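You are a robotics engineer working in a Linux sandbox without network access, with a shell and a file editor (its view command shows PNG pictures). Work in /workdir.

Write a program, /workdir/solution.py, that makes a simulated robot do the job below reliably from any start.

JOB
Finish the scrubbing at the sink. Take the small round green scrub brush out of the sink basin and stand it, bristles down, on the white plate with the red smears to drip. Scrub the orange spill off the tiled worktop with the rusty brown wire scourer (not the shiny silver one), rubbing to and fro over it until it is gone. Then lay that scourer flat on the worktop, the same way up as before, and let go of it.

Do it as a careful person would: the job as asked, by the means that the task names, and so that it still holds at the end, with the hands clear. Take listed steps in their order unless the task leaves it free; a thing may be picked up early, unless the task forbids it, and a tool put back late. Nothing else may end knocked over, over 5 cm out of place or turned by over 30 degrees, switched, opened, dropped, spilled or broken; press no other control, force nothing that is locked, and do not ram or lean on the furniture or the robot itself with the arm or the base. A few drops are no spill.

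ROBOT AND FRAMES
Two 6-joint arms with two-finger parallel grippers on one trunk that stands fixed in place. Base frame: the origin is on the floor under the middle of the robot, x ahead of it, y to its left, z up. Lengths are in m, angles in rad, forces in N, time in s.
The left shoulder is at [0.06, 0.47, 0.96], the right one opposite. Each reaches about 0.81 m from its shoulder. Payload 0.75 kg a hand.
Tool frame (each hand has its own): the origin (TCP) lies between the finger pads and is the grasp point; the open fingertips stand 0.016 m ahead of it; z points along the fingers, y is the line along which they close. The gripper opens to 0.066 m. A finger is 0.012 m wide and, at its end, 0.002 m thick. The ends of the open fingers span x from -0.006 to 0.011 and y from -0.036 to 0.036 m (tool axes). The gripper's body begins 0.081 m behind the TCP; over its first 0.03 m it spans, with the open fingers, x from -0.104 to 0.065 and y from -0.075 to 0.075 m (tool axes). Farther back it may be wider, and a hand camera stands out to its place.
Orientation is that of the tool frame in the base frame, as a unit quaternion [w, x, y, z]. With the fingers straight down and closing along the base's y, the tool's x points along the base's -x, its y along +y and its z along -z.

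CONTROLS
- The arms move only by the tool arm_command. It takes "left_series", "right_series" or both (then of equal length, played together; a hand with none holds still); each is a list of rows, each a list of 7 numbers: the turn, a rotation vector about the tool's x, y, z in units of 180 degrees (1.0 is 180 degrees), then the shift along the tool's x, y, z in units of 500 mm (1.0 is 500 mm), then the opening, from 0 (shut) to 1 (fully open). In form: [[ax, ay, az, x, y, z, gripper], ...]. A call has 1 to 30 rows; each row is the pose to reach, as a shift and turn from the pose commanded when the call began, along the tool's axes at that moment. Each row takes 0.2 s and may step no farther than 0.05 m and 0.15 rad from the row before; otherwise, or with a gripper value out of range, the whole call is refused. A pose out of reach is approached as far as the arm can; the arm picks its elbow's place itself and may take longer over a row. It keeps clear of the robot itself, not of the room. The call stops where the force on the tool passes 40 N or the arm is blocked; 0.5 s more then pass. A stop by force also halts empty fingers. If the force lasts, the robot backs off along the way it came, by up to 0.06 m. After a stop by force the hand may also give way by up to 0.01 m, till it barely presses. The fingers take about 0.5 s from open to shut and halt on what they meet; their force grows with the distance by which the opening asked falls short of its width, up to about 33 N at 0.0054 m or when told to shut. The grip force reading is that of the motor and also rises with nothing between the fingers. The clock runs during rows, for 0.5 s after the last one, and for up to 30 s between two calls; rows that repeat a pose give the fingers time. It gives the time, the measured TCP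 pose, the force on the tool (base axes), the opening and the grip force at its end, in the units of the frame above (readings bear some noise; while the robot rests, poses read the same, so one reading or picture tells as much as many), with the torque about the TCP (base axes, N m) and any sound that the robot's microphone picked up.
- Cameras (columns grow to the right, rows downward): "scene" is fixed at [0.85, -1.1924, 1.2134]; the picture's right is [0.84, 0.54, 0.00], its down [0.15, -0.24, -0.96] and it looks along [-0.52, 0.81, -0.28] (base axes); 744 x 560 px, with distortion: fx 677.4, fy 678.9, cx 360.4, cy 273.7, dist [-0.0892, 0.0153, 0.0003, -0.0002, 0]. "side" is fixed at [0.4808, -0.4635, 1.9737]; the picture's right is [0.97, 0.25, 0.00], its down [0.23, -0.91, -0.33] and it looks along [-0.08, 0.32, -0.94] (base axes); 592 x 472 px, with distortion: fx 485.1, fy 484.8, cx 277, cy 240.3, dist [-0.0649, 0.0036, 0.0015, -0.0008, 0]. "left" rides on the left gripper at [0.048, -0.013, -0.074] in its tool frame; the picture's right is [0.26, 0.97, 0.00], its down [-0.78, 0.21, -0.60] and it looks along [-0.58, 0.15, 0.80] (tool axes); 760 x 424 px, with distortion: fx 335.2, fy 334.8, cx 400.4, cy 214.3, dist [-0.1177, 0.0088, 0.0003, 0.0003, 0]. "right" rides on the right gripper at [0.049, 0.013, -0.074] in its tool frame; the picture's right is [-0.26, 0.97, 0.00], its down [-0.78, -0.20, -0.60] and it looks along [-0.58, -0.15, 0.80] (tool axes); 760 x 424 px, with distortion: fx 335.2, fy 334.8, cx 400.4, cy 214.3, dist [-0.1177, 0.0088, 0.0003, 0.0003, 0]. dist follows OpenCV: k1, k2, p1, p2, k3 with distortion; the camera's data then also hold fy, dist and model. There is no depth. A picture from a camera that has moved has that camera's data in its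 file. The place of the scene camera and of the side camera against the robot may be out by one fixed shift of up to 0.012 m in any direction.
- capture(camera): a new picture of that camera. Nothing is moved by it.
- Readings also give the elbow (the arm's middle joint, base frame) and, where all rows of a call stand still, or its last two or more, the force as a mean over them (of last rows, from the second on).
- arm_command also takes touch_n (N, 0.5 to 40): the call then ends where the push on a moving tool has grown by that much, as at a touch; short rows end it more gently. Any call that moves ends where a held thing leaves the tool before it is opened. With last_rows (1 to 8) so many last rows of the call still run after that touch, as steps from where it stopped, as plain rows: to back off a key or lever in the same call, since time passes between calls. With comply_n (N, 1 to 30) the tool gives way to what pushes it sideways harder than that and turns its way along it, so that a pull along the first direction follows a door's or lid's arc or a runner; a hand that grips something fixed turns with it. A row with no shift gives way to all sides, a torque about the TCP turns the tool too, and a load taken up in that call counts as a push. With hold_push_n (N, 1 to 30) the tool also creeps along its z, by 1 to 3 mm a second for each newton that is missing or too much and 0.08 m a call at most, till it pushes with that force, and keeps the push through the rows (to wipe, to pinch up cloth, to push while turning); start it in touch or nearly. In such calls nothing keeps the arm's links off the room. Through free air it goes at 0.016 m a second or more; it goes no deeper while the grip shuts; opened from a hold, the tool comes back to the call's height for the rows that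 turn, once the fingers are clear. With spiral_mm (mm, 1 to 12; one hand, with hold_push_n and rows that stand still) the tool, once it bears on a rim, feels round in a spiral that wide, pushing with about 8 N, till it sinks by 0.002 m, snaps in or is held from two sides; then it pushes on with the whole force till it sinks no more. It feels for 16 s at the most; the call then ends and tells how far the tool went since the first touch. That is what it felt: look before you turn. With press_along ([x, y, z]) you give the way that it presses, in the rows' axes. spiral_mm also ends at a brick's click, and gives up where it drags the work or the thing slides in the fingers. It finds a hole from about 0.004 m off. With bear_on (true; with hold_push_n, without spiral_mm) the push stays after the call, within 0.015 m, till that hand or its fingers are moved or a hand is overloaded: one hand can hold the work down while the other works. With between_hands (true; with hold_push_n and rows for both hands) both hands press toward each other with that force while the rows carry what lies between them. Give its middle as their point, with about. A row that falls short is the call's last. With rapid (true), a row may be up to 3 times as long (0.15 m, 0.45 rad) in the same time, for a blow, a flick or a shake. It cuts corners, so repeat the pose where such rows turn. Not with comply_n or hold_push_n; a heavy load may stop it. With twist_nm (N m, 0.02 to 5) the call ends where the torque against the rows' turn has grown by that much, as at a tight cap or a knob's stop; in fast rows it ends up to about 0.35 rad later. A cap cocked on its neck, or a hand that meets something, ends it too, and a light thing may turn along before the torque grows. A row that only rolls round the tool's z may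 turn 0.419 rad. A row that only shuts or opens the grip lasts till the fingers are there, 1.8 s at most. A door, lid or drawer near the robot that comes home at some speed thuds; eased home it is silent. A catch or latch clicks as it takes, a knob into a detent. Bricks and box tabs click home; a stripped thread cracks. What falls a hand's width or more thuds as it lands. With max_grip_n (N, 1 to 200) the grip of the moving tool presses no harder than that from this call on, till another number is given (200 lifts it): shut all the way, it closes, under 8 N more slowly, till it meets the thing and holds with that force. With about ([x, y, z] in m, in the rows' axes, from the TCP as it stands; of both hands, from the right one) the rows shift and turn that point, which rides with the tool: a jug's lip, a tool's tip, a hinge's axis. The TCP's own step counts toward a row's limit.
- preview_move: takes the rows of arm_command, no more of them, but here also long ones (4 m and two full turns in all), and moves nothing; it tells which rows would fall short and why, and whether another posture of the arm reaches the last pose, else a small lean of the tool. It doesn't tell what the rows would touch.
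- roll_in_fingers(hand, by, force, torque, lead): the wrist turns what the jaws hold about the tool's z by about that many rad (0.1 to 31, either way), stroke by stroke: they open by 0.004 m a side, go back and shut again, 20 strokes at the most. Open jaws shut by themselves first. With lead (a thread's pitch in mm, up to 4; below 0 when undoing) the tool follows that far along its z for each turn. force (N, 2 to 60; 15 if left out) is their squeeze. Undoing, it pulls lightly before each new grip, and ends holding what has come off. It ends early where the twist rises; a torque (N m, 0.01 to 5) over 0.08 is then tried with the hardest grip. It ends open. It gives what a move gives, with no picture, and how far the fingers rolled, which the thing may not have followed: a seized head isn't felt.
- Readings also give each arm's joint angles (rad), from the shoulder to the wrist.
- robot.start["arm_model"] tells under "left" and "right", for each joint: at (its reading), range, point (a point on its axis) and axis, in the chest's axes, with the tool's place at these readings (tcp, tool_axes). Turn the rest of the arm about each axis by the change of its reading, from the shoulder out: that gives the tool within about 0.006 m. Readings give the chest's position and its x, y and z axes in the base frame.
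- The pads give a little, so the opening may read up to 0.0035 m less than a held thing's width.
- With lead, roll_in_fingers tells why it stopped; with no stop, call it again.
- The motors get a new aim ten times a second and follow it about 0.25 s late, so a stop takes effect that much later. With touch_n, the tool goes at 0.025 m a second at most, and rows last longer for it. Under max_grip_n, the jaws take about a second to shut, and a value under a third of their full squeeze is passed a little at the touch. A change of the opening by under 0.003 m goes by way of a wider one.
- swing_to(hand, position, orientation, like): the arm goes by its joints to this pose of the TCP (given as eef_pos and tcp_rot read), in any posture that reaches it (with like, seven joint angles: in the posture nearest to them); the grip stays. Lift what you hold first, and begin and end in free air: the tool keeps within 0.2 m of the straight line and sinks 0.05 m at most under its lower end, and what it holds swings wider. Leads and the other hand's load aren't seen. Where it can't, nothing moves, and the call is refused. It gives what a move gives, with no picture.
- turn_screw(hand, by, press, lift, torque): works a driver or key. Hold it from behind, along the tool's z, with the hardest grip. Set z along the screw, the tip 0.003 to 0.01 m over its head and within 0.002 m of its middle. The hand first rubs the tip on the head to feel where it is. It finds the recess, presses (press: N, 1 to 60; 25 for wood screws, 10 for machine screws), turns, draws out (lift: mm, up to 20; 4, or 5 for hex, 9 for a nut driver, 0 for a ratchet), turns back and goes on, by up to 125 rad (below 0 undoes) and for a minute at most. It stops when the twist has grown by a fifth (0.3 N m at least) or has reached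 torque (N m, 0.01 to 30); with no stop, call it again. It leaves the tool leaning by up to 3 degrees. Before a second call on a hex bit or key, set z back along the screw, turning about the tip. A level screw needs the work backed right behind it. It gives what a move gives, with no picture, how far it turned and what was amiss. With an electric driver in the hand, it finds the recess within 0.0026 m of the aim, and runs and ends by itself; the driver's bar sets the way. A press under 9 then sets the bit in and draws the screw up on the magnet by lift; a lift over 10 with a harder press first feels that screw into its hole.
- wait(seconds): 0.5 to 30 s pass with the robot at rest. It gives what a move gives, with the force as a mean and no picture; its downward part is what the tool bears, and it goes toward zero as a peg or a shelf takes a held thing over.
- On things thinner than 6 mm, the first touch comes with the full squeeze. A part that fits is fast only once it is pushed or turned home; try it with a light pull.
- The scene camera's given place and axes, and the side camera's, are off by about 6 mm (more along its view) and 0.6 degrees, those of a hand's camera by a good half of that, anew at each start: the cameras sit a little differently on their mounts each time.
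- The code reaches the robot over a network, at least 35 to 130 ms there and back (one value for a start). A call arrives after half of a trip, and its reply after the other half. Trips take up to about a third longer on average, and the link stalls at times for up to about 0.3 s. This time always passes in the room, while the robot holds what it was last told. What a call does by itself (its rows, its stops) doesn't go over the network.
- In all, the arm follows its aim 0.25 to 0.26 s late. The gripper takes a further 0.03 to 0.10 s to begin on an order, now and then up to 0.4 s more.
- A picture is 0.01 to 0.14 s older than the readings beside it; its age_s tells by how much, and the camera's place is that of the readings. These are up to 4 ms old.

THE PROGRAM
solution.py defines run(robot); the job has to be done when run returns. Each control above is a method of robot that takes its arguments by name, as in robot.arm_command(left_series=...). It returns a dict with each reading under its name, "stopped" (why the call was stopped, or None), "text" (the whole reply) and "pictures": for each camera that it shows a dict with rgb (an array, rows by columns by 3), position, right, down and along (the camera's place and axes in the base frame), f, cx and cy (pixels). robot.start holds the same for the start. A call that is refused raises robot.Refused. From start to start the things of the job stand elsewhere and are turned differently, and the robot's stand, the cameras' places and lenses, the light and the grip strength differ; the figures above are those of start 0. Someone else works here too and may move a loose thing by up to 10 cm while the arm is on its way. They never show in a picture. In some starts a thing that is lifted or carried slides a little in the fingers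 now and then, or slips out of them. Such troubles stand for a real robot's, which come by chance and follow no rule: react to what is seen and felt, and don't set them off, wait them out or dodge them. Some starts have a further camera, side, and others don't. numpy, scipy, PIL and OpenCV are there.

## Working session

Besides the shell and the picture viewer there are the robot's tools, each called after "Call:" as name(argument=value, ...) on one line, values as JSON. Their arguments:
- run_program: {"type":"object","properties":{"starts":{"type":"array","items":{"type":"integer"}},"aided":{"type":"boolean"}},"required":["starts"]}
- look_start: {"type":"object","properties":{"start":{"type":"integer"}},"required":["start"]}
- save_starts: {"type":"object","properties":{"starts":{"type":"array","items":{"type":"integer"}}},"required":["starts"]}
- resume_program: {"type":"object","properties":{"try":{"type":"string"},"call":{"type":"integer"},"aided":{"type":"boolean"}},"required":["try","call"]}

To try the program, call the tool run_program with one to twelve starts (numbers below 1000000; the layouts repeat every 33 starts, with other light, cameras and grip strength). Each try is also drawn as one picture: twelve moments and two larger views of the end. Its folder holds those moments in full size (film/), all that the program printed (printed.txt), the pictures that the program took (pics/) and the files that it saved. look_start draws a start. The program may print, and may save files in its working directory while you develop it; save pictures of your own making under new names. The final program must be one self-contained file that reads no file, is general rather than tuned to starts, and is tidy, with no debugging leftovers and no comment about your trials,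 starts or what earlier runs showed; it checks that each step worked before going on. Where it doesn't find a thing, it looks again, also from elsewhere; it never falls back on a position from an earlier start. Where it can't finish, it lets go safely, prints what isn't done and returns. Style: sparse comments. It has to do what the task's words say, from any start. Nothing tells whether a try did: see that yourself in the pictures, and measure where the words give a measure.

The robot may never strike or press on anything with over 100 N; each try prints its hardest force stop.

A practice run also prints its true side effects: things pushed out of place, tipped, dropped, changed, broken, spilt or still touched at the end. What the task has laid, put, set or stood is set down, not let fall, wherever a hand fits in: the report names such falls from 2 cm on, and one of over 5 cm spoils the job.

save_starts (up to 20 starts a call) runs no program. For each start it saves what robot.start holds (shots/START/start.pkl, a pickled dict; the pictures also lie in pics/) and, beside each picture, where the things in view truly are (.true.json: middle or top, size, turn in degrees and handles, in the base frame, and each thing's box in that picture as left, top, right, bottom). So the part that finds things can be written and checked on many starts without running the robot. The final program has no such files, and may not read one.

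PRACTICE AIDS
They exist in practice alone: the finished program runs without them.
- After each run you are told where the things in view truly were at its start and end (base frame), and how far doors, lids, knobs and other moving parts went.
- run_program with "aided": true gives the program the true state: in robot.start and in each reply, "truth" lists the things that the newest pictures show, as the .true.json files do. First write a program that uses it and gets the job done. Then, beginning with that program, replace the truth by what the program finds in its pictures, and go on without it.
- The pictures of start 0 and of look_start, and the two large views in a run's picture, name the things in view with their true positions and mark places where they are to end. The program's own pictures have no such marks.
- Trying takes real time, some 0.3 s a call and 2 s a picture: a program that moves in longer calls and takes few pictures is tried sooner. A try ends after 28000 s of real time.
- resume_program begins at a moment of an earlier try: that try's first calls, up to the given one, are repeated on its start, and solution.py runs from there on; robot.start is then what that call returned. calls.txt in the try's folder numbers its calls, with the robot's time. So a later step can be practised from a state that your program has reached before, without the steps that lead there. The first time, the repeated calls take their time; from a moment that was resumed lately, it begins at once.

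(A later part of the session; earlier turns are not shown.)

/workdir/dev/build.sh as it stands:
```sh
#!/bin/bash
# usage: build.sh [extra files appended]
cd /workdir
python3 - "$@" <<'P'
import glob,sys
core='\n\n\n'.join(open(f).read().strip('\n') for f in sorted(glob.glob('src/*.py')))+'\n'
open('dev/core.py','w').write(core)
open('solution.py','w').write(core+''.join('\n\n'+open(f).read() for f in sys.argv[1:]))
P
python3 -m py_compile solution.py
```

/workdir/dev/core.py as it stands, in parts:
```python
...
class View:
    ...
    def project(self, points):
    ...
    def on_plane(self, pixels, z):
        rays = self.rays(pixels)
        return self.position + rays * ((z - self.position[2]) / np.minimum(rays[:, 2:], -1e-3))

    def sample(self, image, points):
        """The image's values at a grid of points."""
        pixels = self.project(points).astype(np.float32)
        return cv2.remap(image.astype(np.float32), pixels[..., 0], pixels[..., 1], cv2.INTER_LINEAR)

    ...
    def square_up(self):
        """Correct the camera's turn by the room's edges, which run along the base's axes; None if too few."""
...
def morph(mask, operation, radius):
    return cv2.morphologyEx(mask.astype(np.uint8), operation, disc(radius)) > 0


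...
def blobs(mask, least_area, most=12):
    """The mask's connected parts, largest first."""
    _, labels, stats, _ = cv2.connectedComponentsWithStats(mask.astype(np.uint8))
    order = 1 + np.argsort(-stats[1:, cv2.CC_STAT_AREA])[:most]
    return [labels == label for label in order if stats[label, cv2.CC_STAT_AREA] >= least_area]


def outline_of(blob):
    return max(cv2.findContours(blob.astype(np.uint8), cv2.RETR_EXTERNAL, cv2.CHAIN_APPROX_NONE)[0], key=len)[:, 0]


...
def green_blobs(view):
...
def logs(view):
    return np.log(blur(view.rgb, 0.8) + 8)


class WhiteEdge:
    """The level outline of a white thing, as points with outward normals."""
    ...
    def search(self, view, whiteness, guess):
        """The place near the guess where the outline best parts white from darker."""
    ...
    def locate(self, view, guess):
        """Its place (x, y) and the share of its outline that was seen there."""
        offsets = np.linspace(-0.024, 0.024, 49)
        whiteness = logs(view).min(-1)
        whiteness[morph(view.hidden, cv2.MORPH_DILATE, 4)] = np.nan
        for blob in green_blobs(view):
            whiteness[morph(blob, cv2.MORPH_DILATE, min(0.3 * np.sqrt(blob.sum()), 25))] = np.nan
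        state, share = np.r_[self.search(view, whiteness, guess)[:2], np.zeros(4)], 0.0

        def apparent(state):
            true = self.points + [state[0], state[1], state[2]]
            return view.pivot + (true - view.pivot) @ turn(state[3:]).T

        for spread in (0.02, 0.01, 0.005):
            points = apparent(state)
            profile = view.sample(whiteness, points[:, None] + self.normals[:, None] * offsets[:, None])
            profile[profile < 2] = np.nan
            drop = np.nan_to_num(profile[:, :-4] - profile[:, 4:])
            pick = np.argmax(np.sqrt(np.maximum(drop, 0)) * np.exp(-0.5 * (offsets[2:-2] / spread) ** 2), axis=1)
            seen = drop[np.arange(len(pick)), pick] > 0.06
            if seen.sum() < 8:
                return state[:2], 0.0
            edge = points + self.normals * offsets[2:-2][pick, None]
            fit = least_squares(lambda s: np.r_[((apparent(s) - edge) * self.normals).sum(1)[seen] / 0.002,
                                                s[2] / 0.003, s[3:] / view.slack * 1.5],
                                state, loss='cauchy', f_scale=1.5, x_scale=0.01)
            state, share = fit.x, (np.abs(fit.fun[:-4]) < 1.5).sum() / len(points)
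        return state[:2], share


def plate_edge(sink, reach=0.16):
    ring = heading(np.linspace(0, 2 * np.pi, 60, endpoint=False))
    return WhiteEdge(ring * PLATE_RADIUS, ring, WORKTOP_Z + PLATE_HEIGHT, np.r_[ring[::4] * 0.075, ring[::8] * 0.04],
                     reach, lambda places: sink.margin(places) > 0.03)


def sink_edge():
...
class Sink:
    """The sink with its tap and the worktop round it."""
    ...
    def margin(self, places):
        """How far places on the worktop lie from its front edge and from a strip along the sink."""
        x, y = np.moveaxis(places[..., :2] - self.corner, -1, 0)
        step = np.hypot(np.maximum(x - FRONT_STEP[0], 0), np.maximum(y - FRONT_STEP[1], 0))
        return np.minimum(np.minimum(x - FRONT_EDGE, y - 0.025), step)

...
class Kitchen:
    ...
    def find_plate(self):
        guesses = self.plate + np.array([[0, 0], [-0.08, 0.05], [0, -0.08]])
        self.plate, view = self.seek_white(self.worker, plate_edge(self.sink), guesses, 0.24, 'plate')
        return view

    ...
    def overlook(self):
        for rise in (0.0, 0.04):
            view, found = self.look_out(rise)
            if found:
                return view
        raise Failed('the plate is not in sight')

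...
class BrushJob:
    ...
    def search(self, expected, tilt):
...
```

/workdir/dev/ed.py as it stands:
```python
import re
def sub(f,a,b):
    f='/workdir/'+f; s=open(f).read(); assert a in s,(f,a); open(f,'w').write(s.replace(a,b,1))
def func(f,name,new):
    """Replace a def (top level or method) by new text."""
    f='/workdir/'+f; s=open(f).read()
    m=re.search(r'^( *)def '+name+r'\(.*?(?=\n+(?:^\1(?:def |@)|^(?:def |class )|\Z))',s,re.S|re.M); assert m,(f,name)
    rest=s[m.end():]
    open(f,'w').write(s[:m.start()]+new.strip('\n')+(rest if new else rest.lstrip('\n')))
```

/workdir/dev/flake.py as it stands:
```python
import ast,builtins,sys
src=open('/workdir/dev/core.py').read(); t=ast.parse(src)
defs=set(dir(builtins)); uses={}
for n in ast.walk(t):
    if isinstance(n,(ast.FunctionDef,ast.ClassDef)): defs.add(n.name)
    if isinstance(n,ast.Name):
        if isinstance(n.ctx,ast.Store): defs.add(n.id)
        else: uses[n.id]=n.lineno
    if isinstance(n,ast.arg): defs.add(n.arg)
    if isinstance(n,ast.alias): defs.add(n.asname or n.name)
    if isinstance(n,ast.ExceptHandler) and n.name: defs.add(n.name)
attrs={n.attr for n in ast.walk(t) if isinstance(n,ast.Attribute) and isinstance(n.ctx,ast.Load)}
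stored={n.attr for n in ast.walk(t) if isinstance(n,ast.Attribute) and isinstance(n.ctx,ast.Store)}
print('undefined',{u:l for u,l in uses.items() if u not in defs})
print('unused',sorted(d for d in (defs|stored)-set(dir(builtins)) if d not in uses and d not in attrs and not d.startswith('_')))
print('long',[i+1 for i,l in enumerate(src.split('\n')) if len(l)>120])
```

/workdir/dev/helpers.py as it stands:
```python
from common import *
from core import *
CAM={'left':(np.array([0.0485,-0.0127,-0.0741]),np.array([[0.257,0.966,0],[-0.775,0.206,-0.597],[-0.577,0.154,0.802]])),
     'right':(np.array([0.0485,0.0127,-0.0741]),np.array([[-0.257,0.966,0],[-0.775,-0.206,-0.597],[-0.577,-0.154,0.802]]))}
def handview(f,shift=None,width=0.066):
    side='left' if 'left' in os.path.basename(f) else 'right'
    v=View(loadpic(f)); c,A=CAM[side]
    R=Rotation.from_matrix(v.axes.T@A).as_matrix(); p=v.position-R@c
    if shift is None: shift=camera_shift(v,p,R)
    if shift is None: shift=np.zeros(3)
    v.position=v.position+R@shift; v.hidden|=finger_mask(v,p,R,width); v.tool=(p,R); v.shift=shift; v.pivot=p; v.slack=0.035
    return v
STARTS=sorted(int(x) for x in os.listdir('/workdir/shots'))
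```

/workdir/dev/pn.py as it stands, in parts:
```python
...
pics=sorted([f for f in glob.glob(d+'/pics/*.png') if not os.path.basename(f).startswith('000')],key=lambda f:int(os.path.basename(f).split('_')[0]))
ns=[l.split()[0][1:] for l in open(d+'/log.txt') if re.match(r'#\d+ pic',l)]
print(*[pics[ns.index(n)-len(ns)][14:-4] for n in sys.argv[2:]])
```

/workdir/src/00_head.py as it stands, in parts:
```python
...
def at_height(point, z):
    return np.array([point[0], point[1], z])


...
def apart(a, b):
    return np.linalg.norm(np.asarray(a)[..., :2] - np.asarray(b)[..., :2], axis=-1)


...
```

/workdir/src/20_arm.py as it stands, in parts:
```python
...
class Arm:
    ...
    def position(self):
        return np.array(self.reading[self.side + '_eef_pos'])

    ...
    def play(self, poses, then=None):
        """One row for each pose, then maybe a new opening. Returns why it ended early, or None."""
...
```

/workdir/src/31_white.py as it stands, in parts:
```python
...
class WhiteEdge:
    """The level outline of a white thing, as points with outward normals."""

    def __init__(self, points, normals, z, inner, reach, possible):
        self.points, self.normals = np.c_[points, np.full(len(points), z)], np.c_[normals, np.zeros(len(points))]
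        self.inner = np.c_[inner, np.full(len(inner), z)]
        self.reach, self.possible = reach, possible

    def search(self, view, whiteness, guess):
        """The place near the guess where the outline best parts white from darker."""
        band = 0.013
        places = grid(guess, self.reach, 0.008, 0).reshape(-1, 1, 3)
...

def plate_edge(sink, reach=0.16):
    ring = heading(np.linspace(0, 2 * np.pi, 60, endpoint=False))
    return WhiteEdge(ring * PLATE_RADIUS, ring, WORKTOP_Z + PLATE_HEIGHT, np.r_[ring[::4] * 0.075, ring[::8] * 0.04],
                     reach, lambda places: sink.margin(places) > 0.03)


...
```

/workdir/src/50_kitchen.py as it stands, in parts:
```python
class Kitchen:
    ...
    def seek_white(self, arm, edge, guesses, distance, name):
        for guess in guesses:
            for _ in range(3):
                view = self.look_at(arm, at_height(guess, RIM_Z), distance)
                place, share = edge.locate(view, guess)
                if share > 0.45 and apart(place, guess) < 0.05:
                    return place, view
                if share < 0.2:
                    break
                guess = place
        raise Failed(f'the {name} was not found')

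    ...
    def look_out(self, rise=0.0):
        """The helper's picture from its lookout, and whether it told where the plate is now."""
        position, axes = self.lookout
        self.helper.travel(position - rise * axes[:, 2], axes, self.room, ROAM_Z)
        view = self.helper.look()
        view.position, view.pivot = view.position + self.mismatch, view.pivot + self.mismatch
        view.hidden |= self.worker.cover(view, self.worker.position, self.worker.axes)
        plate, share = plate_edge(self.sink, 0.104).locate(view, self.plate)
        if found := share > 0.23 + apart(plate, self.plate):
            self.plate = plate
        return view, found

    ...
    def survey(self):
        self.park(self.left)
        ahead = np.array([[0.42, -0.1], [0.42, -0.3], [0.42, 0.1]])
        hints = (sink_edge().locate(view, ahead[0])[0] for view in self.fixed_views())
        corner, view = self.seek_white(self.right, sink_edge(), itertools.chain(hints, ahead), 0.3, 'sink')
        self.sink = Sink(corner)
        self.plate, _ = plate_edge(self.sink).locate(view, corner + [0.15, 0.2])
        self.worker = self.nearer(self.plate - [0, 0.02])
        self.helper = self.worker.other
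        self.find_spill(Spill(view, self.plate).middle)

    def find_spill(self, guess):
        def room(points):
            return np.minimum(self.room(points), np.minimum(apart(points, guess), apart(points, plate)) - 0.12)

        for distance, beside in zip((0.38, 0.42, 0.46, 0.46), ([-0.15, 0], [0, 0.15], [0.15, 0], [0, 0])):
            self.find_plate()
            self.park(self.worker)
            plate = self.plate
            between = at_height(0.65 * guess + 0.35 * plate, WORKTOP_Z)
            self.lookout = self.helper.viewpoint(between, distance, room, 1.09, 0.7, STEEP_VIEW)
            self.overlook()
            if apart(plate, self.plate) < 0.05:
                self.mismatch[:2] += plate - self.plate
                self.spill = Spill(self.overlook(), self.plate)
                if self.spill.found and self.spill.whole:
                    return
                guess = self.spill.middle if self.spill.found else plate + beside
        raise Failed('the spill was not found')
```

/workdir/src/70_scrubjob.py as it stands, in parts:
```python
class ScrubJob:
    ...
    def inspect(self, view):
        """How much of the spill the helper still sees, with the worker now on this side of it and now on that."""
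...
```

```bash
cd /workdir/dev; cat > t.py <<'EOF'
from helpers import *
d='/workdir/runs/080_start163/pics/'
for n in ('000','005','007','009','011','014','016','018','020'):
    v=handview(d+n+'_right.png'); sh=v.shift; v.slack=0.04
    rot=v.square_up(); v.slack=0.018
    if n=='000': print(n,sh.round(4),None if rot is None else np.degrees(rot).round(1)); continue
    e=plate_edge(Sink([0.39,-0.22])); pl,s=e.locate(v,np.array([0.55,-0.075]))
    # free circle fit
    w=logs(v).min(-1); m=(w>np.percentile(w,97)-0.3)&~v.hidden
    px=v.project(at_height(pl,0.92)).astype(int)
    b=min(blobs(morph(m,cv2.MORPH_CLOSE,3),3000),key=lambda b:np.linalg.norm(np.argwhere(b).mean(0)[::-1]-px))
    o=outline_of(b); o=o[~morph(v.hidden,cv2.MORPH_DILATE,6)[o[:,1],o[:,0]]]
    P=v.on_plane(o,0.923)[:,:2]
    f=least_squares(lambda s:np.linalg.norm(P-s[:2],axis=1)-s[2],[*pl,0.1],loss='cauchy',f_scale=0.002)
    print(n,sh.round(4),None if rot is None else np.degrees(rot).round(1),pl.round(4),round(s,2),'free',f.x.round(4),np.median(np.abs(f.fun)).round(4),'cam h',round(v.position[2]-0.923,3))
EOF
python3 t.py
```

```text
000 [-0.0031 -0.0019  0.0031] [-0.5  3.3  1.3]
005 [0. 0. 0.] [0.5 3.4 1.5] [ 0.5509 -0.073 ] 0.98 free [ 0.551  -0.074   0.1009] 0.1265 cam h 0.271
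007 [-0.0029 -0.0019  0.0032] [2.8 2.1 1.8] [ 0.5621 -0.0559] 0.4 free [ 0.5567 -0.0648  0.1062] 0.0012 cam h 0.175
009 [-0.003  -0.002   0.0033] [1.9 2.6 1.9] [ 0.5562 -0.0615] 0.4 free [ 0.5532 -0.0674  0.1038] 0.001 cam h 0.177
011 [-0.0029 -0.0019  0.0032] [0.9 2.4 1.4] [ 0.5567 -0.0674] 0.4 free [ 0.5534 -0.0711  0.1031] 0.0007 cam h 0.177
014 [0. 0. 0.] [1.1 3.2 1.9] [ 0.5458 -0.0692] 0.6 free [ 0.5493 -0.0702  0.1026] 0.0006 cam h 0.193
016 [-0.0031 -0.0021  0.0035] [2.8 2.6 1.8] [ 0.5581 -0.0578] 0.38 free [ 0.5546 -0.0652  0.1049] 0.0011 cam h 0.174
018 [-0.003  -0.0019  0.0033] [3.3 2.3 2.1] [ 0.5592 -0.0557] 0.38 free [ 0.5554 -0.0632  0.1051] 0.0013 cam h 0.176
020 [-0.003  -0.0019  0.0035] [2.  2.7 1.6] [ 0.5521 -0.0711] 0.53 free [ 0.5534 -0.0684  0.1033] 0.0417 cam h 0.19
```

```bash
cd /workdir/dev; cat pn.py; cat > t.py <<'EOF'
from helpers import *
import re,glob,subprocess,inspect,textwrap,core
PL={}
for k,ls in {(0.55,-0.08):[0,2,3,6,7,11,13,18,19,21,28,29,30,31,32],(0.55,0.12):[1,8,9,12,14,17,20,22,24],(0.55,0.17):[10,16,25],(0.55,0.22):[4,26,27],(0.6,0.17):[5,15,23]}.items():
    for l in ls: PL[l]=np.array(k)
src=textwrap.dedent(inspect.getsource(WhiteEdge.locate))
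def variant(*subs):
    s=src
    for a,b in subs: assert a in s; s=s.replace(a,b)
    g=dict(vars(core)); exec(s,g); return g['locate']
V=[variant(),variant(('s[2] / 0.003','s[2] / 0.008'),('f_scale=1.5','f_scale=300 * spread'))]
out=[]
for d in sorted(glob.glob('/workdir/runs/07[0-2]*')+glob.glob('/workdir/runs/080*')):
    L=open(d+'/log.txt').read()
    P=PL[int(d.split('start')[-1])%33]
    ns=[re.search(r'#(\d+) pic right',L)[1],re.search(r'>> find_plate.*?#(\d+) pic',L,re.S)[1],re.search(r'>> overlook.*?#(\d+) pic',L,re.S)[1]]
    fs=subprocess.check_output(['python3','pn.py',d.split('/')[-1]]+ns,text=True).split()
    row=[]
    for i,f in enumerate(fs):
        v=handview(f); v.slack=0.04; v.square_up(); v.slack=0.018
        T=P+([-0.16,-0.148] if i==0 else 0)
        e=sink_edge() if i==0 else plate_edge(Sink(P+[-0.16,-0.148]))
        for f in V:
            pl,s=f(e,v,T); row.append([*((pl-T)*1e3),s*100])
    out.append(row); print(d[-12:],' | '.join('%3.0f %3.0f %3.0f'%tuple(r) for r in row))
o=np.array(out); print(o.mean(0).round(1),o.std(0).round(1))
EOF
python3 t.py
```

```text
"""picture files of log call numbers: pn.py RUN n..."""
import sys,glob,os,re
d='/workdir/runs/'+sys.argv[1]
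pics=sorted([f for f in glob.glob(d+'/pics/*.png') if not os.path.basename(f).startswith('000')],key=lambda f:int(os.path.basename(f).split('_')[0]))
ns=[l.split()[0][1:] for l in open(d+'/log.txt') if re.match(r'#\d+ pic',l)]
print(*[pics[ns.index(n)-len(ns)][14:-4] for n in sys.argv[2:]])Traceback (most recent call last):
  File "/workdir/dev/t.py", line 20, in <module>
    v=handview(f); v.slack=0.04; v.square_up(); v.slack=0.018
  File "/workdir/dev/helpers.py", line 7, in handview
    v=View(loadpic(f)); c,A=CAM[side]
           ~~~~~~~^^^
  File "/workdir/dev/common.py", line 12, in loadpic
    p=json.load(open(path[:-4]+'.json'))
                ~~~~^^^^^^^^^^^^^^^^^^^
FileNotFoundError: [Errno 2] No such file or directory: '070_start120/pics/005_r.json'
```

```bash
cd /workdir/dev; sed -i "s#v=handview(f);#v=handview('/workdir/runs/'+f+'.png');#" t.py; python3 t.py
```

```text
070_start120   6   1  98 |   6   2  97 |   3   1  78 |   3   1  78 |   2   0  53 |   1   0  52
070_start129   5   0  81 |   5  12  92 |   4   5  72 |   4   5  72 |  -1   3  60 |  -1   3  60
070_start130   2   8  95 |   2   8  95 |   3  10  45 |   3  10  43 |  -1   2  68 |  -1   2  67
070_start131  -1  -0  94 |  -1   1  95 |   6   2  43 |   3  -1  47 |   1   5  62 |   1   5  62
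070_start132   3  -4 100 |   3  -4 100 |   0  -3  77 |   0  -2  77 |  -2  -3  62 |  -2  -3  62
070_start134   1   4  94 |   1   5  90 |   1   4  75 |   1   4  75 |   1   1  47 |   1   0  47
071_start109  -0   3  65 |  -0   3  66 |  -0   0  70 |  -0  -0  70 |   2   1  87 |   2   2  87
071_start114  -4   4  74 |  -4   4  74 |   1   1  78 |   1   1  78 |   2  11  78 |   1  10  85
071_start125   2   0  60 |   2   0  61 |   1   3  68 |   1   3  68 |   2  -5 100 |   2  -5 100
071_start129   5  -1  81 |   5  11  92 |   4   4  72 |   4   4  72 |   0   1  60 |   0   1  60
071_start130   2   8  95 |   2   8  95 |   9  10  45 |   7   9  28 |  -1   0  65 |  -1   0  65
071_start131   0  -0  94 |   0   0  95 |   1   2  47 |   2   2  47 |   0   5  58 |   0   5  58
071_start132   3  -3 100 |   3  -3 100 |   2   5  70 |   2   5  62 |   1  -5  63 |   1  -5  63
071_start133   2  -1  56 |   2  -1  56 |   4   1  58 |   4   0  60 |  22  20  47 |  19  18  45
071_start134   0   2  94 |   1   3  92 |   6  11  43 |   3   8  37 |   1   2  50 |   1   1  45
071_start136   5  -5  60 |   5  -5  61 |  -2   1  70 |  -2   1  70 |   7  -0  63 |   7  -1  67
072_start141   1  10  77 |   0   8  69 |   1   8  82 |   1   8  82 |  10  13  55 |   9  12  55
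072_start142  -1   1  60 |  -1   1  60 |  -2   2  78 |  -1   2  78 |   2   2  82 |   2   3  82
072_start143   0   5 100 |   0   5 100 |   1   4  80 |   1   4  75 |  -3   0  62 |  -3   0  62
072_start144  -5  11  81 |  -5  11  79 |   1   3  77 |   1   2  77 |  -3  13 100 |  -2  13 100
072_start145   2   1  97 |   3   2  97 |   4   3  75 |   4   3  75 |  -1  -9  53 |  -2  -9  53
072_start147  -5   2  65 |  -4   2  68 |   0   1  78 |   0   1  78 |   6  14  57 |   4  12  48
072_start148   2  -3  68 |   1  -4  68 |   1  -2  70 |   1  -1  70 |  13   8  55 |  11   6  53
072_start149   0   2  74 |  -0   2  76 |  -2  -3  70 |  -2  -3  70 |   4   7  60 |   4   6  65
072_start150   0   6 100 |  -0   6 100 |   6  15  38 |   1   9  47 |   2  -5  52 |   2  -5  52
072_start158   2  -2  63 |   1  -2  63 |  -1   2  73 |  -1   2  75 |   7  -3  78 |   7  -3  78
072_start159  -2   5  66 |  -1   5  66 |   2  -1  65 |   2  -1  55 |  -2   4  78 |  -2   4  80
072_start169   3  -4  66 |   3  -4  66 |   0   1  65 |   0   1  67 |   8  -1  63 |   8  -2  68
080_start151   0   4  97 |   0   4  95 |   0   9  50 |   1  10  45 |   1   4  53 |   1   4  55
080_start152  -3   2  60 |  -3   2  60 |   2   2  75 |   2   2  75 |  -2   5  63 |  -2   5  70
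080_start153   2   5 100 |   2   5 100 |   4   7  55 |   4   8  43 |   1   3  65 |   1   3  67
080_start154   0   2  66 |   0   2  68 |   1   3  80 |   1   3  80 |   1   2  80 |   1   2  80
080_start155   1   9  71 |   1   8  71 |   1  -0  80 |   1  -0  80 |  -1   3  77 |  -1   3  73
080_start156  -2   2  69 |  -2   2  69 |   3   7  82 |   3   7  82 |  -4  -1  83 |  -4  -1  83
080_start157  -1   2  71 |  -1   2  71 |  -0   2  80 |   0   2  80 |   2  -0  88 |   2   0  87
080_start158   1  -2  63 |   1  -2  63 |  -1   3  75 |  -1   3  73 |   7  -4  78 |   7  -4  78
080_start160  -5  14  94 |  -4  14  95 |  -2  16  42 |  -1  17  40 |  -3  -1  43 |  -2  -2  45
080_start161   5   3  98 |   5   3  98 |   3   9  68 |   3   9  62 |  -3   1  52 |  -3   1  52
080_start162   5   4 100 |   5   4 100 |   3   5  80 |   3   5  80 |   0   3  62 |   0   3  63Traceback (most recent call last):
  File "/workdir/dev/t.py", line 16, in <module>
    ns=[re.search(r'#(\d+) pic right',L)[1],re.search(r'>> find_plate.*?#(\d+) pic',L,re.S)[1],re.search(r'>> overlook.*?#(\d+) pic',L,re.S)[1]]
                                                                                               ~~~~~~~~~~~~~~~~~~~~~~~~~~~~~~~~~~~~~~~~~~~~~^^^
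TypeError: 'NoneType' object is not subscriptable
```

```bash
cd /workdir/dev; cat > t2.py <<'EOF'
from helpers import *
import re,glob,subprocess,inspect,textwrap,core
src=textwrap.dedent(inspect.getsource(WhiteEdge.locate))
src=src.replace("state, share = fit.x,","REC.append((points,edge,seen,apparent(fit.x),fit.x)); state, share = fit.x,")
REC=[]; g=dict(vars(core),REC=REC); exec(src,g); loc=g['locate']
ims=[]
for r,n in (('080_start163',6),('080_start160',None),('071_start130',None)):
    L=open('/workdir/runs/'+r+'/log.txt').read(); n=re.search(r'>> find_plate.*?#(\d+) pic',L,re.S)[1]
    f=subprocess.check_output(['python3','pn.py',r,n],text=True).split()[0]
    v=handview('/workdir/runs/'+f+'.png'); v.slack=0.04; print(np.degrees(v.square_up()).round(1)); v.slack=0.018
    REC.clear(); print(loc(plate_edge(Sink([0.39,-0.228])),v,np.array([0.55,-0.08])))
    row=[]
    for k in (0,2):
        im=v.rgb[...,::-1].copy(); p,e,s,a,x=REC[k]; print(x.round(4))
        for q in v.project(p): cv2.circle(im,q.astype(int).tolist(),1,(255,0,0),-1)
        for q in v.project(e[s]): cv2.circle(im,q.astype(int).tolist(),2,(0,0,255),-1)
        for q in v.project(a): cv2.circle(im,q.astype(int).tolist(),1,(0,255,0),-1)
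        row.append(im)
    ims.append(np.hstack(row))
cv2.imwrite('m1.jpg',np.vstack(ims))
EOF
python3 t2.py
```

```text
[2.8 2.1 1.8]
(array([ 0.56206559, -0.0558113 ]), np.float64(0.4166666666666667))
[ 0.5609 -0.0572  0.      0.     -0.      0.    ]
[ 0.5621 -0.0558 -0.     -0.      0.     -0.    ]
[-0.6  0.3  4.2]
(array([ 0.54799546, -0.063713  ]), np.float64(0.4166666666666667))
[ 0.5485 -0.0634 -0.     -0.     -0.      0.    ]
[ 0.548  -0.0637  0.     -0.     -0.      0.    ]
[0.6 2.6 1.2]
(array([ 0.55873845, -0.07021784]), np.float64(0.45))
[ 0.5595 -0.0689  0.      0.      0.      0.    ]
[ 0.5587 -0.0702  0.     -0.      0.     -0.    ]
```

View /workdir/dev/m1.jpg

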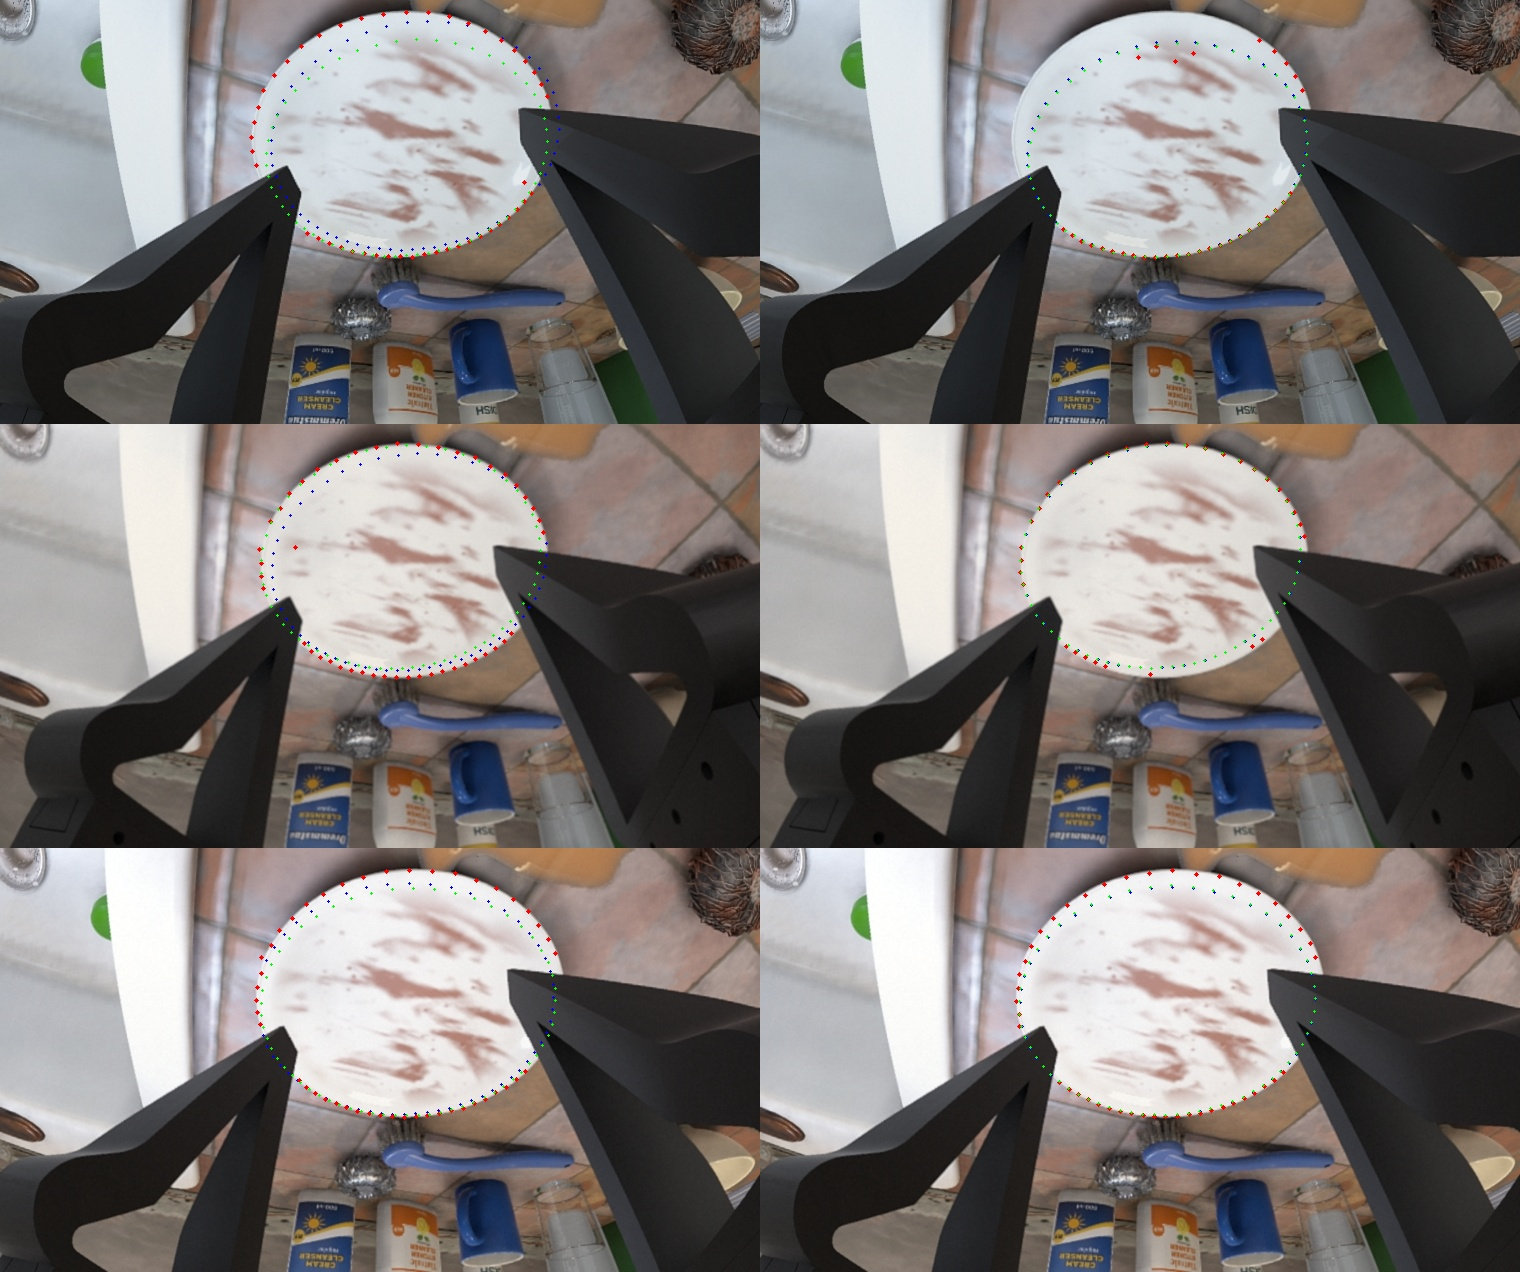

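```bash
cd /workdir/dev; python3 - <<'EOF'
s=open('t.py').read()
a=s.index('V=['); b=s.index('out=[]')
s=s[:a]+'''FIX=('(apparent(s) - edge)','(apparent(s) - view.position - (edge - view.position) * (apparent(s) - view.position)[:, 2:] / (edge - view.position)[:, 2:])')
FIX2=('(apparent(s) - edge)','(view.position + (apparent(s) - view.position) * (edge - view.position)[:, 2:] / (apparent(s) - view.position)[:, 2:] - edge)')
PR=("loss='cauchy', f_scale=1.5, ","")
RB=[("np.r_[((","np.r_[soft((("),("[seen] / 0.002,","[seen] / 0.002, 300 * spread),")]
core.soft=lambda r,c: c*np.tanh(r/c)
V=[variant(),variant(FIX2),variant(FIX2,PR,*RB,("< 1.5)","< 1.15)"))]
'''+s[b:]
s=s.replace("    P=PL[","    if 'overlook' not in L: L+='>> overlook #12 pic'\n    P=PL[").replace("'%3.0f %3.0f %3.0f'","'%.0f %.0f %.0f'").replace("d[-12:]","d[-3:]").replace("07[0-2]","07[12]")
open('t.py','w').write(s)
EOF
python3 t.py
```

```text
109 -0 3 65 | -4 -1 63 | -2 1 63 | -0 0 70 | -2 -0 70 | -2 -1 70 | 2 1 87 | 1 2 87 | -0 -2 85
114 -4 4 74 | -7 1 74 | -7 2 74 | 1 1 78 | -1 -1 78 | -1 -0 78 | 2 11 78 | -6 1 87 | -7 1 88
125 2 0 60 | -5 -4 58 | -0 -2 60 | 1 3 68 | 0 2 68 | 0 2 68 | 2 -5 100 | -1 -8 100 | -2 -8 100
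129 5 -1 81 | 5 -2 81 | 5 9 94 | 4 4 72 | 2 3 70 | 1 3 70 | 0 1 60 | -1 6 60 | -1 6 60
130 2 8 95 | 1 5 95 | 1 6 95 | 9 10 45 | -1 7 77 | -1 7 77 | -1 0 65 | -3 7 65 | -3 6 65
131 0 -0 94 | -0 -2 92 | -0 -2 92 | 1 2 47 | -2 -5 78 | -3 -2 78 | 0 5 58 | -1 9 58 | -1 9 58
132 3 -3 100 | 2 -5 100 | 2 -5 100 | 2 5 70 | -1 -0 77 | -1 1 77 | 1 -5 63 | -2 -0 65 | -2 -1 65
133 2 -1 56 | 0 -4 53 | 1 -3 56 | 4 1 58 | -0 1 65 | -0 1 65 | 22 20 47 | -4 -11 80 | -4 -11 80
134 0 2 94 | -0 1 92 | -0 0 92 | 6 11 43 | -1 2 73 | -1 4 72 | 1 2 50 | -11 16 52 | -9 15 52
136 5 -5 60 | 2 -8 61 | 3 -7 61 | -2 1 70 | -3 -0 70 | -3 1 70 | 7 -0 63 | -0 -11 75 | -0 -11 75
141 1 10 77 | -39 4 68 | -1 8 69 | 1 8 82 | 1 7 82 | 1 7 82 | 10 13 55 | -2 -0 83 | -2 -0 83
142 -1 1 60 | -3 -2 60 | -2 -1 60 | -2 2 78 | -2 1 80 | -3 1 80 | 2 2 82 | -3 1 82 | -4 -5 78
143 0 5 100 | -1 1 100 | -1 2 100 | 1 4 80 | -2 2 80 | -2 2 80 | -3 0 62 | -5 6 62 | -4 7 62
144 -5 11 81 | -40 6 69 | -7 9 79 | 1 3 77 | -1 2 77 | -1 2 77 | -3 13 100 | -11 4 100 | -11 4 100
145 2 1 97 | 2 -1 94 | 2 -0 95 | 4 3 75 | 2 2 75 | 2 2 75 | -1 -9 53 | -7 1 67 | -7 1 65
147 -5 2 65 | -26 -1 76 | -11 -3 73 | 0 1 78 | -1 -0 78 | -1 0 78 | 6 14 57 | -9 -4 87 | -9 -4 87
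148 2 -3 68 | -35 -11 61 | -0 -5 66 | 1 -2 70 | -0 -2 70 | -0 -2 72 | 13 8 55 | 1 -8 80 | 1 -8 80
149 0 2 74 | -46 -4 65 | -2 1 71 | -2 -3 70 | -4 -4 67 | -4 -3 65 | 4 7 60 | -5 -5 83 | -6 -5 83
150 0 6 100 | -1 3 100 | -1 3 100 | 6 15 38 | -2 3 78 | -3 6 78 | 2 -5 52 | -3 3 65 | -3 3 65
158 2 -2 63 | -4 -6 61 | -1 -5 61 | -1 2 73 | -2 2 77 | -2 2 77 | 7 -3 78 | 4 -6 78 | 4 -7 78
159 -2 5 66 | -6 1 63 | -3 2 63 | 2 -1 65 | -1 -2 67 | -2 -2 65 | -2 4 78 | -5 2 78 | -5 -0 78
169 3 -4 66 | -1 -8 65 | 1 -7 65 | 0 1 65 | -1 -1 65 | -1 0 65 | 8 -1 63 | 0 -14 75 | -0 -14 75
151 0 4 97 | -0 1 97 | -0 2 97 | 0 9 50 | -2 1 78 | -3 5 77 | 1 4 53 | -1 6 58 | -1 7 58
152 -3 2 60 | -4 1 58 | -4 1 58 | 2 2 75 | -1 2 77 | -1 2 77 | -2 5 63 | -12 -5 85 | -12 -5 83
153 2 5 100 | 1 3 100 | 1 4 100 | 4 7 55 | 0 3 80 | -0 4 80 | 1 3 65 | -2 8 68 | -2 8 68
154 0 2 66 | -2 -0 66 | -1 1 66 | 1 3 80 | 0 2 80 | 0 3 80 | 1 2 80 | -5 -3 80 | -5 -4 80
155 1 9 71 | -6 4 66 | -2 6 71 | 1 -0 80 | -1 -1 80 | -2 -1 80 | -1 3 77 | -7 -5 75 | -7 -5 75
156 -2 2 69 | -61 -4 61 | -3 1 69 | 3 7 82 | 3 6 82 | 3 6 82 | -4 -1 83 | -1 6 85 | -3 1 83
157 -1 2 71 | -31 -4 63 | -2 0 69 | -0 2 80 | -2 2 80 | -2 2 80 | 2 -0 88 | 2 1 88 | 2 0 88
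158 1 -2 63 | -2 -6 61 | -1 -5 61 | -1 3 75 | -1 2 77 | -1 2 77 | 7 -4 78 | 4 -8 78 | 4 -7 78
160 -5 14 94 | -5 11 94 | -5 11 94 | -2 16 42 | -5 9 73 | -6 13 73 | -3 -1 43 | -6 6 42 | -13 15 48
161 5 3 98 | 4 -0 98 | 5 1 98 | 3 9 68 | 0 4 68 | -0 6 68 | -3 1 52 | -5 8 58 | -5 7 58
162 5 4 100 | 4 2 100 | 4 2 100 | 3 5 80 | 1 2 80 | 1 2 80 | 0 3 62 | -2 9 62 | -2 9 62
163 -2 6 97 | -3 5 97 | -3 5 97 | 12 24 42 | -3 7 77 | -3 10 75 | -4 11 60 | -8 8 80 | -8 9 80
[[ 0.4  2.6 78.8]
 [-9.2 -0.7 76.8]
 [-1.   1.  78.5]
 [ 1.9  4.7 67.1]
 [-1.   1.7 75.1]
 [-1.2  2.5 74.9]
 [ 2.2  2.9 66.8]
 [-3.4  0.6 74.4]
 [-3.7  0.3 74.3]] [[ 2.7  4.2 15.6]
 [16.5  4.4 16.6]
 [ 3.3  4.5 16. ]
 [ 2.9  5.5 13.4]
 [ 1.7  3.   5.1]
 [ 1.8  3.4  5.2]
 [ 5.3  6.2 14.5]
 [ 4.   6.9 13.1]
 [ 4.2  7.3 12.6]]
```

```bash
cd /workdir/dev; cat > p.py <<'EOF'
from ed import *
W='src/31_white.py'; K='src/50_kitchen.py'
sub(W,'''    """The level outline of a white thing, as points with outward normals."""

    def __init__(self, points, normals, z, inner, reach, possible):''','''    """The level outline of a white thing, as points with outward normals; it may seem higher or lower by some play."""

    def __init__(self, points, normals, z, inner, reach, possible, play=0.0):''')
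sub(W,"self.reach, self.possible = reach, possible","self.reach, self.possible, self.play = reach, possible, play")
func(W,'locate','''
    def fit(self, view, place, edge, seen, spread):
        """The place that brings the outline onto the camera's rays through the edge, and the share that then fits."""
        def misses(state):
            rays, to_edge = self.points + state * [1, 1, self.play] - view.position, edge - view.position
            return ((rays * to_edge[:, 2:] / rays[:, 2:] - to_edge) * self.normals).sum(1)[seen]

        state = least_squares(lambda state: np.r_[np.tanh(misses(state) / spread) * spread / 0.002, state[2]],
                              at_height(place, 0), x_scale=[0.01, 0.01, 1]).x
        return state * [1, 1, self.play], (np.abs(misses(state)) < 0.003).sum() / len(edge)

    def locate(self, view, guess):
        """Its place (x, y, seeming rise) and the share of its outline that was seen there."""
        offsets = np.linspace(-0.024, 0.024, 49)
        whiteness = logs(view).min(-1)
        whiteness[morph(view.hidden, cv2.MORPH_DILATE, 4)] = np.nan
        for blob in green_blobs(view):
            whiteness[morph(blob, cv2.MORPH_DILATE, min(0.3 * np.sqrt(blob.sum()), 25))] = np.nan
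        place, share = self.search(view, whiteness, guess), 0.0
        for spread in (0.02, 0.01, 0.005):
            points = self.points + place
            profile = view.sample(whiteness, points[:, None] + self.normals[:, None] * offsets[:, None])
            profile[profile < 2] = np.nan
            drop = np.nan_to_num(profile[:, :-4] - profile[:, 4:])
            pick = np.argmax(np.sqrt(np.maximum(drop, 0)) * np.exp(-0.5 * (offsets[2:-2] / spread) ** 2), axis=1)
            seen = drop[np.arange(len(pick)), pick] > 0.06
            if seen.sum() < 8:
                return place, 0.0
            place, share = self.fit(view, place, points + self.normals * offsets[2:-2][pick, None], seen, 0.6 * spread)
        return place, share
''')
sub(W,"def plate_edge(sink, reach=0.16):","def plate_edge(sink, reach=0.16, play=0.005):")
sub(W,"sink.margin(places) > 0.03)","sink.margin(places) > 0.03, play)")
sub(K,"                    return place, view\n","                    return place[:2], view\n")
sub(K,"plate_edge(self.sink, 0.104).locate(view, self.plate)\n        if found := share > 0.23 + apart(plate, self.plate):\n            self.plate = plate\n","plate_edge(self.sink, 0.104, 0.0).locate(view, self.plate)\n        if found := share > 0.23 + apart(plate, self.plate):\n            self.plate = plate[:2]\n")
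sub(K,"self.plate, _ = plate_edge(self.sink).locate(view, corner + [0.15, 0.2])","self.plate = plate_edge(self.sink).locate(view, corner + [0.15, 0.2])[0][:2]")
sub(K,'''            self.overlook()
            if apart(plate, self.plate) < 0.05:
                self.mismatch[:2] += plate - self.plate
''','''            seen, _ = plate_edge(self.sink, 0.016).locate(self.overlook(), self.plate)
            if apart(plate, seen) < 0.05:
                self.mismatch += at_height(plate, 0) - seen
''')
EOF
python3 p.py; cd ..; grep -n "locate\|plate_edge" src/*.py; dev/build.sh dev/dbg.py; python3 dev/flake.py; cd dev; python3 - <<'EOF'
s=open('t.py').read()
a=s.index('src=textwrap'); b=s.index('out=[]')
s=s[:a]+'V=[WhiteEdge.locate]\n'+s[b:]
s=s.replace("row.append([*((pl-T)*1e3),s*100])","row.append([*((pl-[*T,0])*1e3),s*100])").replace("'%.0f %.0f %.0f'","'%.0f %.0f %.0f %.0f'")
open('t.py','w').write(s)
EOF
python3 t.py | paste - -
```

```text
src/31_white.py:41:    def locate(self, view, guess):
src/31_white.py:62:def plate_edge(sink, reach=0.16, play=0.005):
src/50_kitchen.py:48:                place, share = edge.locate(view, guess)
src/50_kitchen.py:58:        self.plate, view = self.seek_white(self.worker, plate_edge(self.sink), guesses, 0.24, 'plate')
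src/50_kitchen.py:68:        plate, share = plate_edge(self.sink, 0.104, 0.0).locate(view, self.plate)
src/50_kitchen.py:83:        hints = (sink_edge().locate(view, ahead[0])[0] for view in self.fixed_views())
src/50_kitchen.py:86:        self.plate = plate_edge(self.sink).locate(view, corner + [0.15, 0.2])[0][:2]
src/50_kitchen.py:101:            seen, _ = plate_edge(self.sink, 0.016).locate(self.overlook(), self.plate)
undefined {}
unused []
long []
109 -0 3 0 63 | -2 0 2 70 | -1 -2 3 85	114 -4 5 0 74 | 0 1 2 78 | -8 0 8 87
125 2 1 0 60 | 0 3 1 68 | -3 -9 3 100	129 6 11 0 92 | 2 3 3 70 | -2 9 5 60
130 1 7 0 95 | 0 8 7 77 | -4 7 5 65	131 -0 -1 0 94 | -2 2 10 77 | -1 9 3 58
132 3 -4 0 100 | -1 3 5 77 | -2 1 4 65	133 2 -1 0 56 | -0 1 4 63 | -8 -16 21 78
134 0 2 0 94 | -1 7 7 72 | 9 -7 4 25	136 4 -4 0 61 | -3 1 2 70 | -2 -14 10 73
141 1 10 0 77 | 1 8 0 82 | -4 -3 11 80	142 -1 1 0 60 | -2 2 1 80 | -5 -9 8 78
143 -0 4 0 100 | -2 3 5 80 | -5 8 5 62	144 -5 11 0 79 | -1 3 2 77 | -12 4 9 100
145 2 1 0 97 | 2 2 2 75 | -8 4 10 65	147 -4 7 0 66 | -1 2 1 80 | -11 -6 13 83
148 1 -3 0 66 | 0 -1 2 70 | -1 -10 12 78	149 0 3 0 76 | -4 -4 10 58 | -7 -7 10 83
150 -0 5 0 100 | -3 8 8 78 | -4 8 10 63	158 1 -2 0 61 | -2 2 1 77 | 4 -8 3 78
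159 -2 6 0 61 | -1 -1 3 65 | -5 -1 3 78	169 3 -4 0 66 | -1 1 2 65 | -2 -17 10 75
151 0 4 0 97 | -3 10 10 75 | -0 9 3 57	152 -3 3 0 60 | -1 2 3 75 | -13 -8 10 83
153 2 4 0 100 | 0 6 6 78 | -2 11 6 67	154 0 3 0 66 | 0 3 1 80 | -5 -6 6 77
155 1 9 0 71 | -1 0 3 80 | -9 -8 8 73	156 -2 2 0 69 | 3 7 -0 82 | -2 1 -2 83
157 -0 3 0 71 | -2 3 3 80 | 2 -0 0 87	158 1 -2 0 61 | -2 3 1 77 | 4 -8 3 78
160 -5 13 0 94 | -6 18 12 73 | -6 6 7 43	161 4 2 0 98 | 0 7 3 68 | -6 11 8 58
162 5 4 0 100 | 1 3 3 80 | -2 10 5 62	163 -2 6 0 97 | -3 13 11 75 | -7 10 7 80
[[ 0.4  3.2  0.  78.9]	 [-0.9  3.9  4.  74.5]
 [-3.7 -1.   6.8 72.6]] [[ 2.7  4.4  0.  16. ]	 [ 1.8  4.2  3.3  5.7]
 [ 4.5  8.2  4.2 14.7]]	
```

```bash
cd /workdir/dev; cat > t2.py <<'EOF'
from helpers import *
import re,glob,subprocess,core
REC=[]; of=WhiteEdge.fit
def fit(s,view,place,edge,seen,spread):
    r=of(s,view,place,edge,seen,spread); REC.append((s.points+place,edge,seen,s.points+r[0],r[0])); return r
WhiteEdge.fit=fit
ims=[]
for r,k in (('071_start134','overlook'),('080_start160','overlook'),('072_start149','find_plate')):
    L=open('/workdir/runs/'+r+'/log.txt').read(); n=re.search(r'>> '+k+r'.*?#(\d+) pic',L,re.S)[1]
    f=subprocess.check_output(['python3','pn.py',r,n],text=True).split()[0]
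    v=handview('/workdir/runs/'+f+'.png'); v.slack=0.04; print(np.degrees(v.square_up()).round(1)); v.slack=0.018
    P=np.array([0.55,0.12 if '149' in r else -0.08])
    REC.clear(); print(plate_edge(Sink(P-[0.16,0.148])).locate(v,P))
    row=[]
    for k in (0,2):
        im=v.rgb[...,::-1].copy(); p,e,s,a,x=REC[k]; print(x.round(4))
        for q in v.project(p): cv2.circle(im,q.astype(int).tolist(),1,(255,0,0),-1)
        for q in v.project(e[s]): cv2.circle(im,q.astype(int).tolist(),2,(0,0,255),-1)
        for q in v.project(a): cv2.circle(im,q.astype(int).tolist(),1,(0,255,0),-1)
        row.append(im[:,150:650])
    ims.append(np.vstack(row))
cv2.imwrite('m1.jpg',np.hstack(ims))
EOF
python3 t2.py
```

```text
[-1.1  1.8 -0.4]
(array([ 0.55949159, -0.0870138 ,  0.00354385]), np.float64(0.25))
[ 0.5396 -0.0593  0.0199]
[ 0.5595 -0.087   0.0035]
[-0.3 -0.2  0.5]
(array([ 0.54359836, -0.07363951,  0.00663338]), np.float64(0.43333333333333335))
[ 0.541  -0.0722  0.0104]
[ 0.5436 -0.0736  0.0066]
[ 0.8  1.6 -1.4]
(array([0.54592241, 0.11614702, 0.00970387]), np.float64(0.5833333333333334))
[0.547  0.1167 0.0094]
[0.5459 0.1161 0.0097]
```

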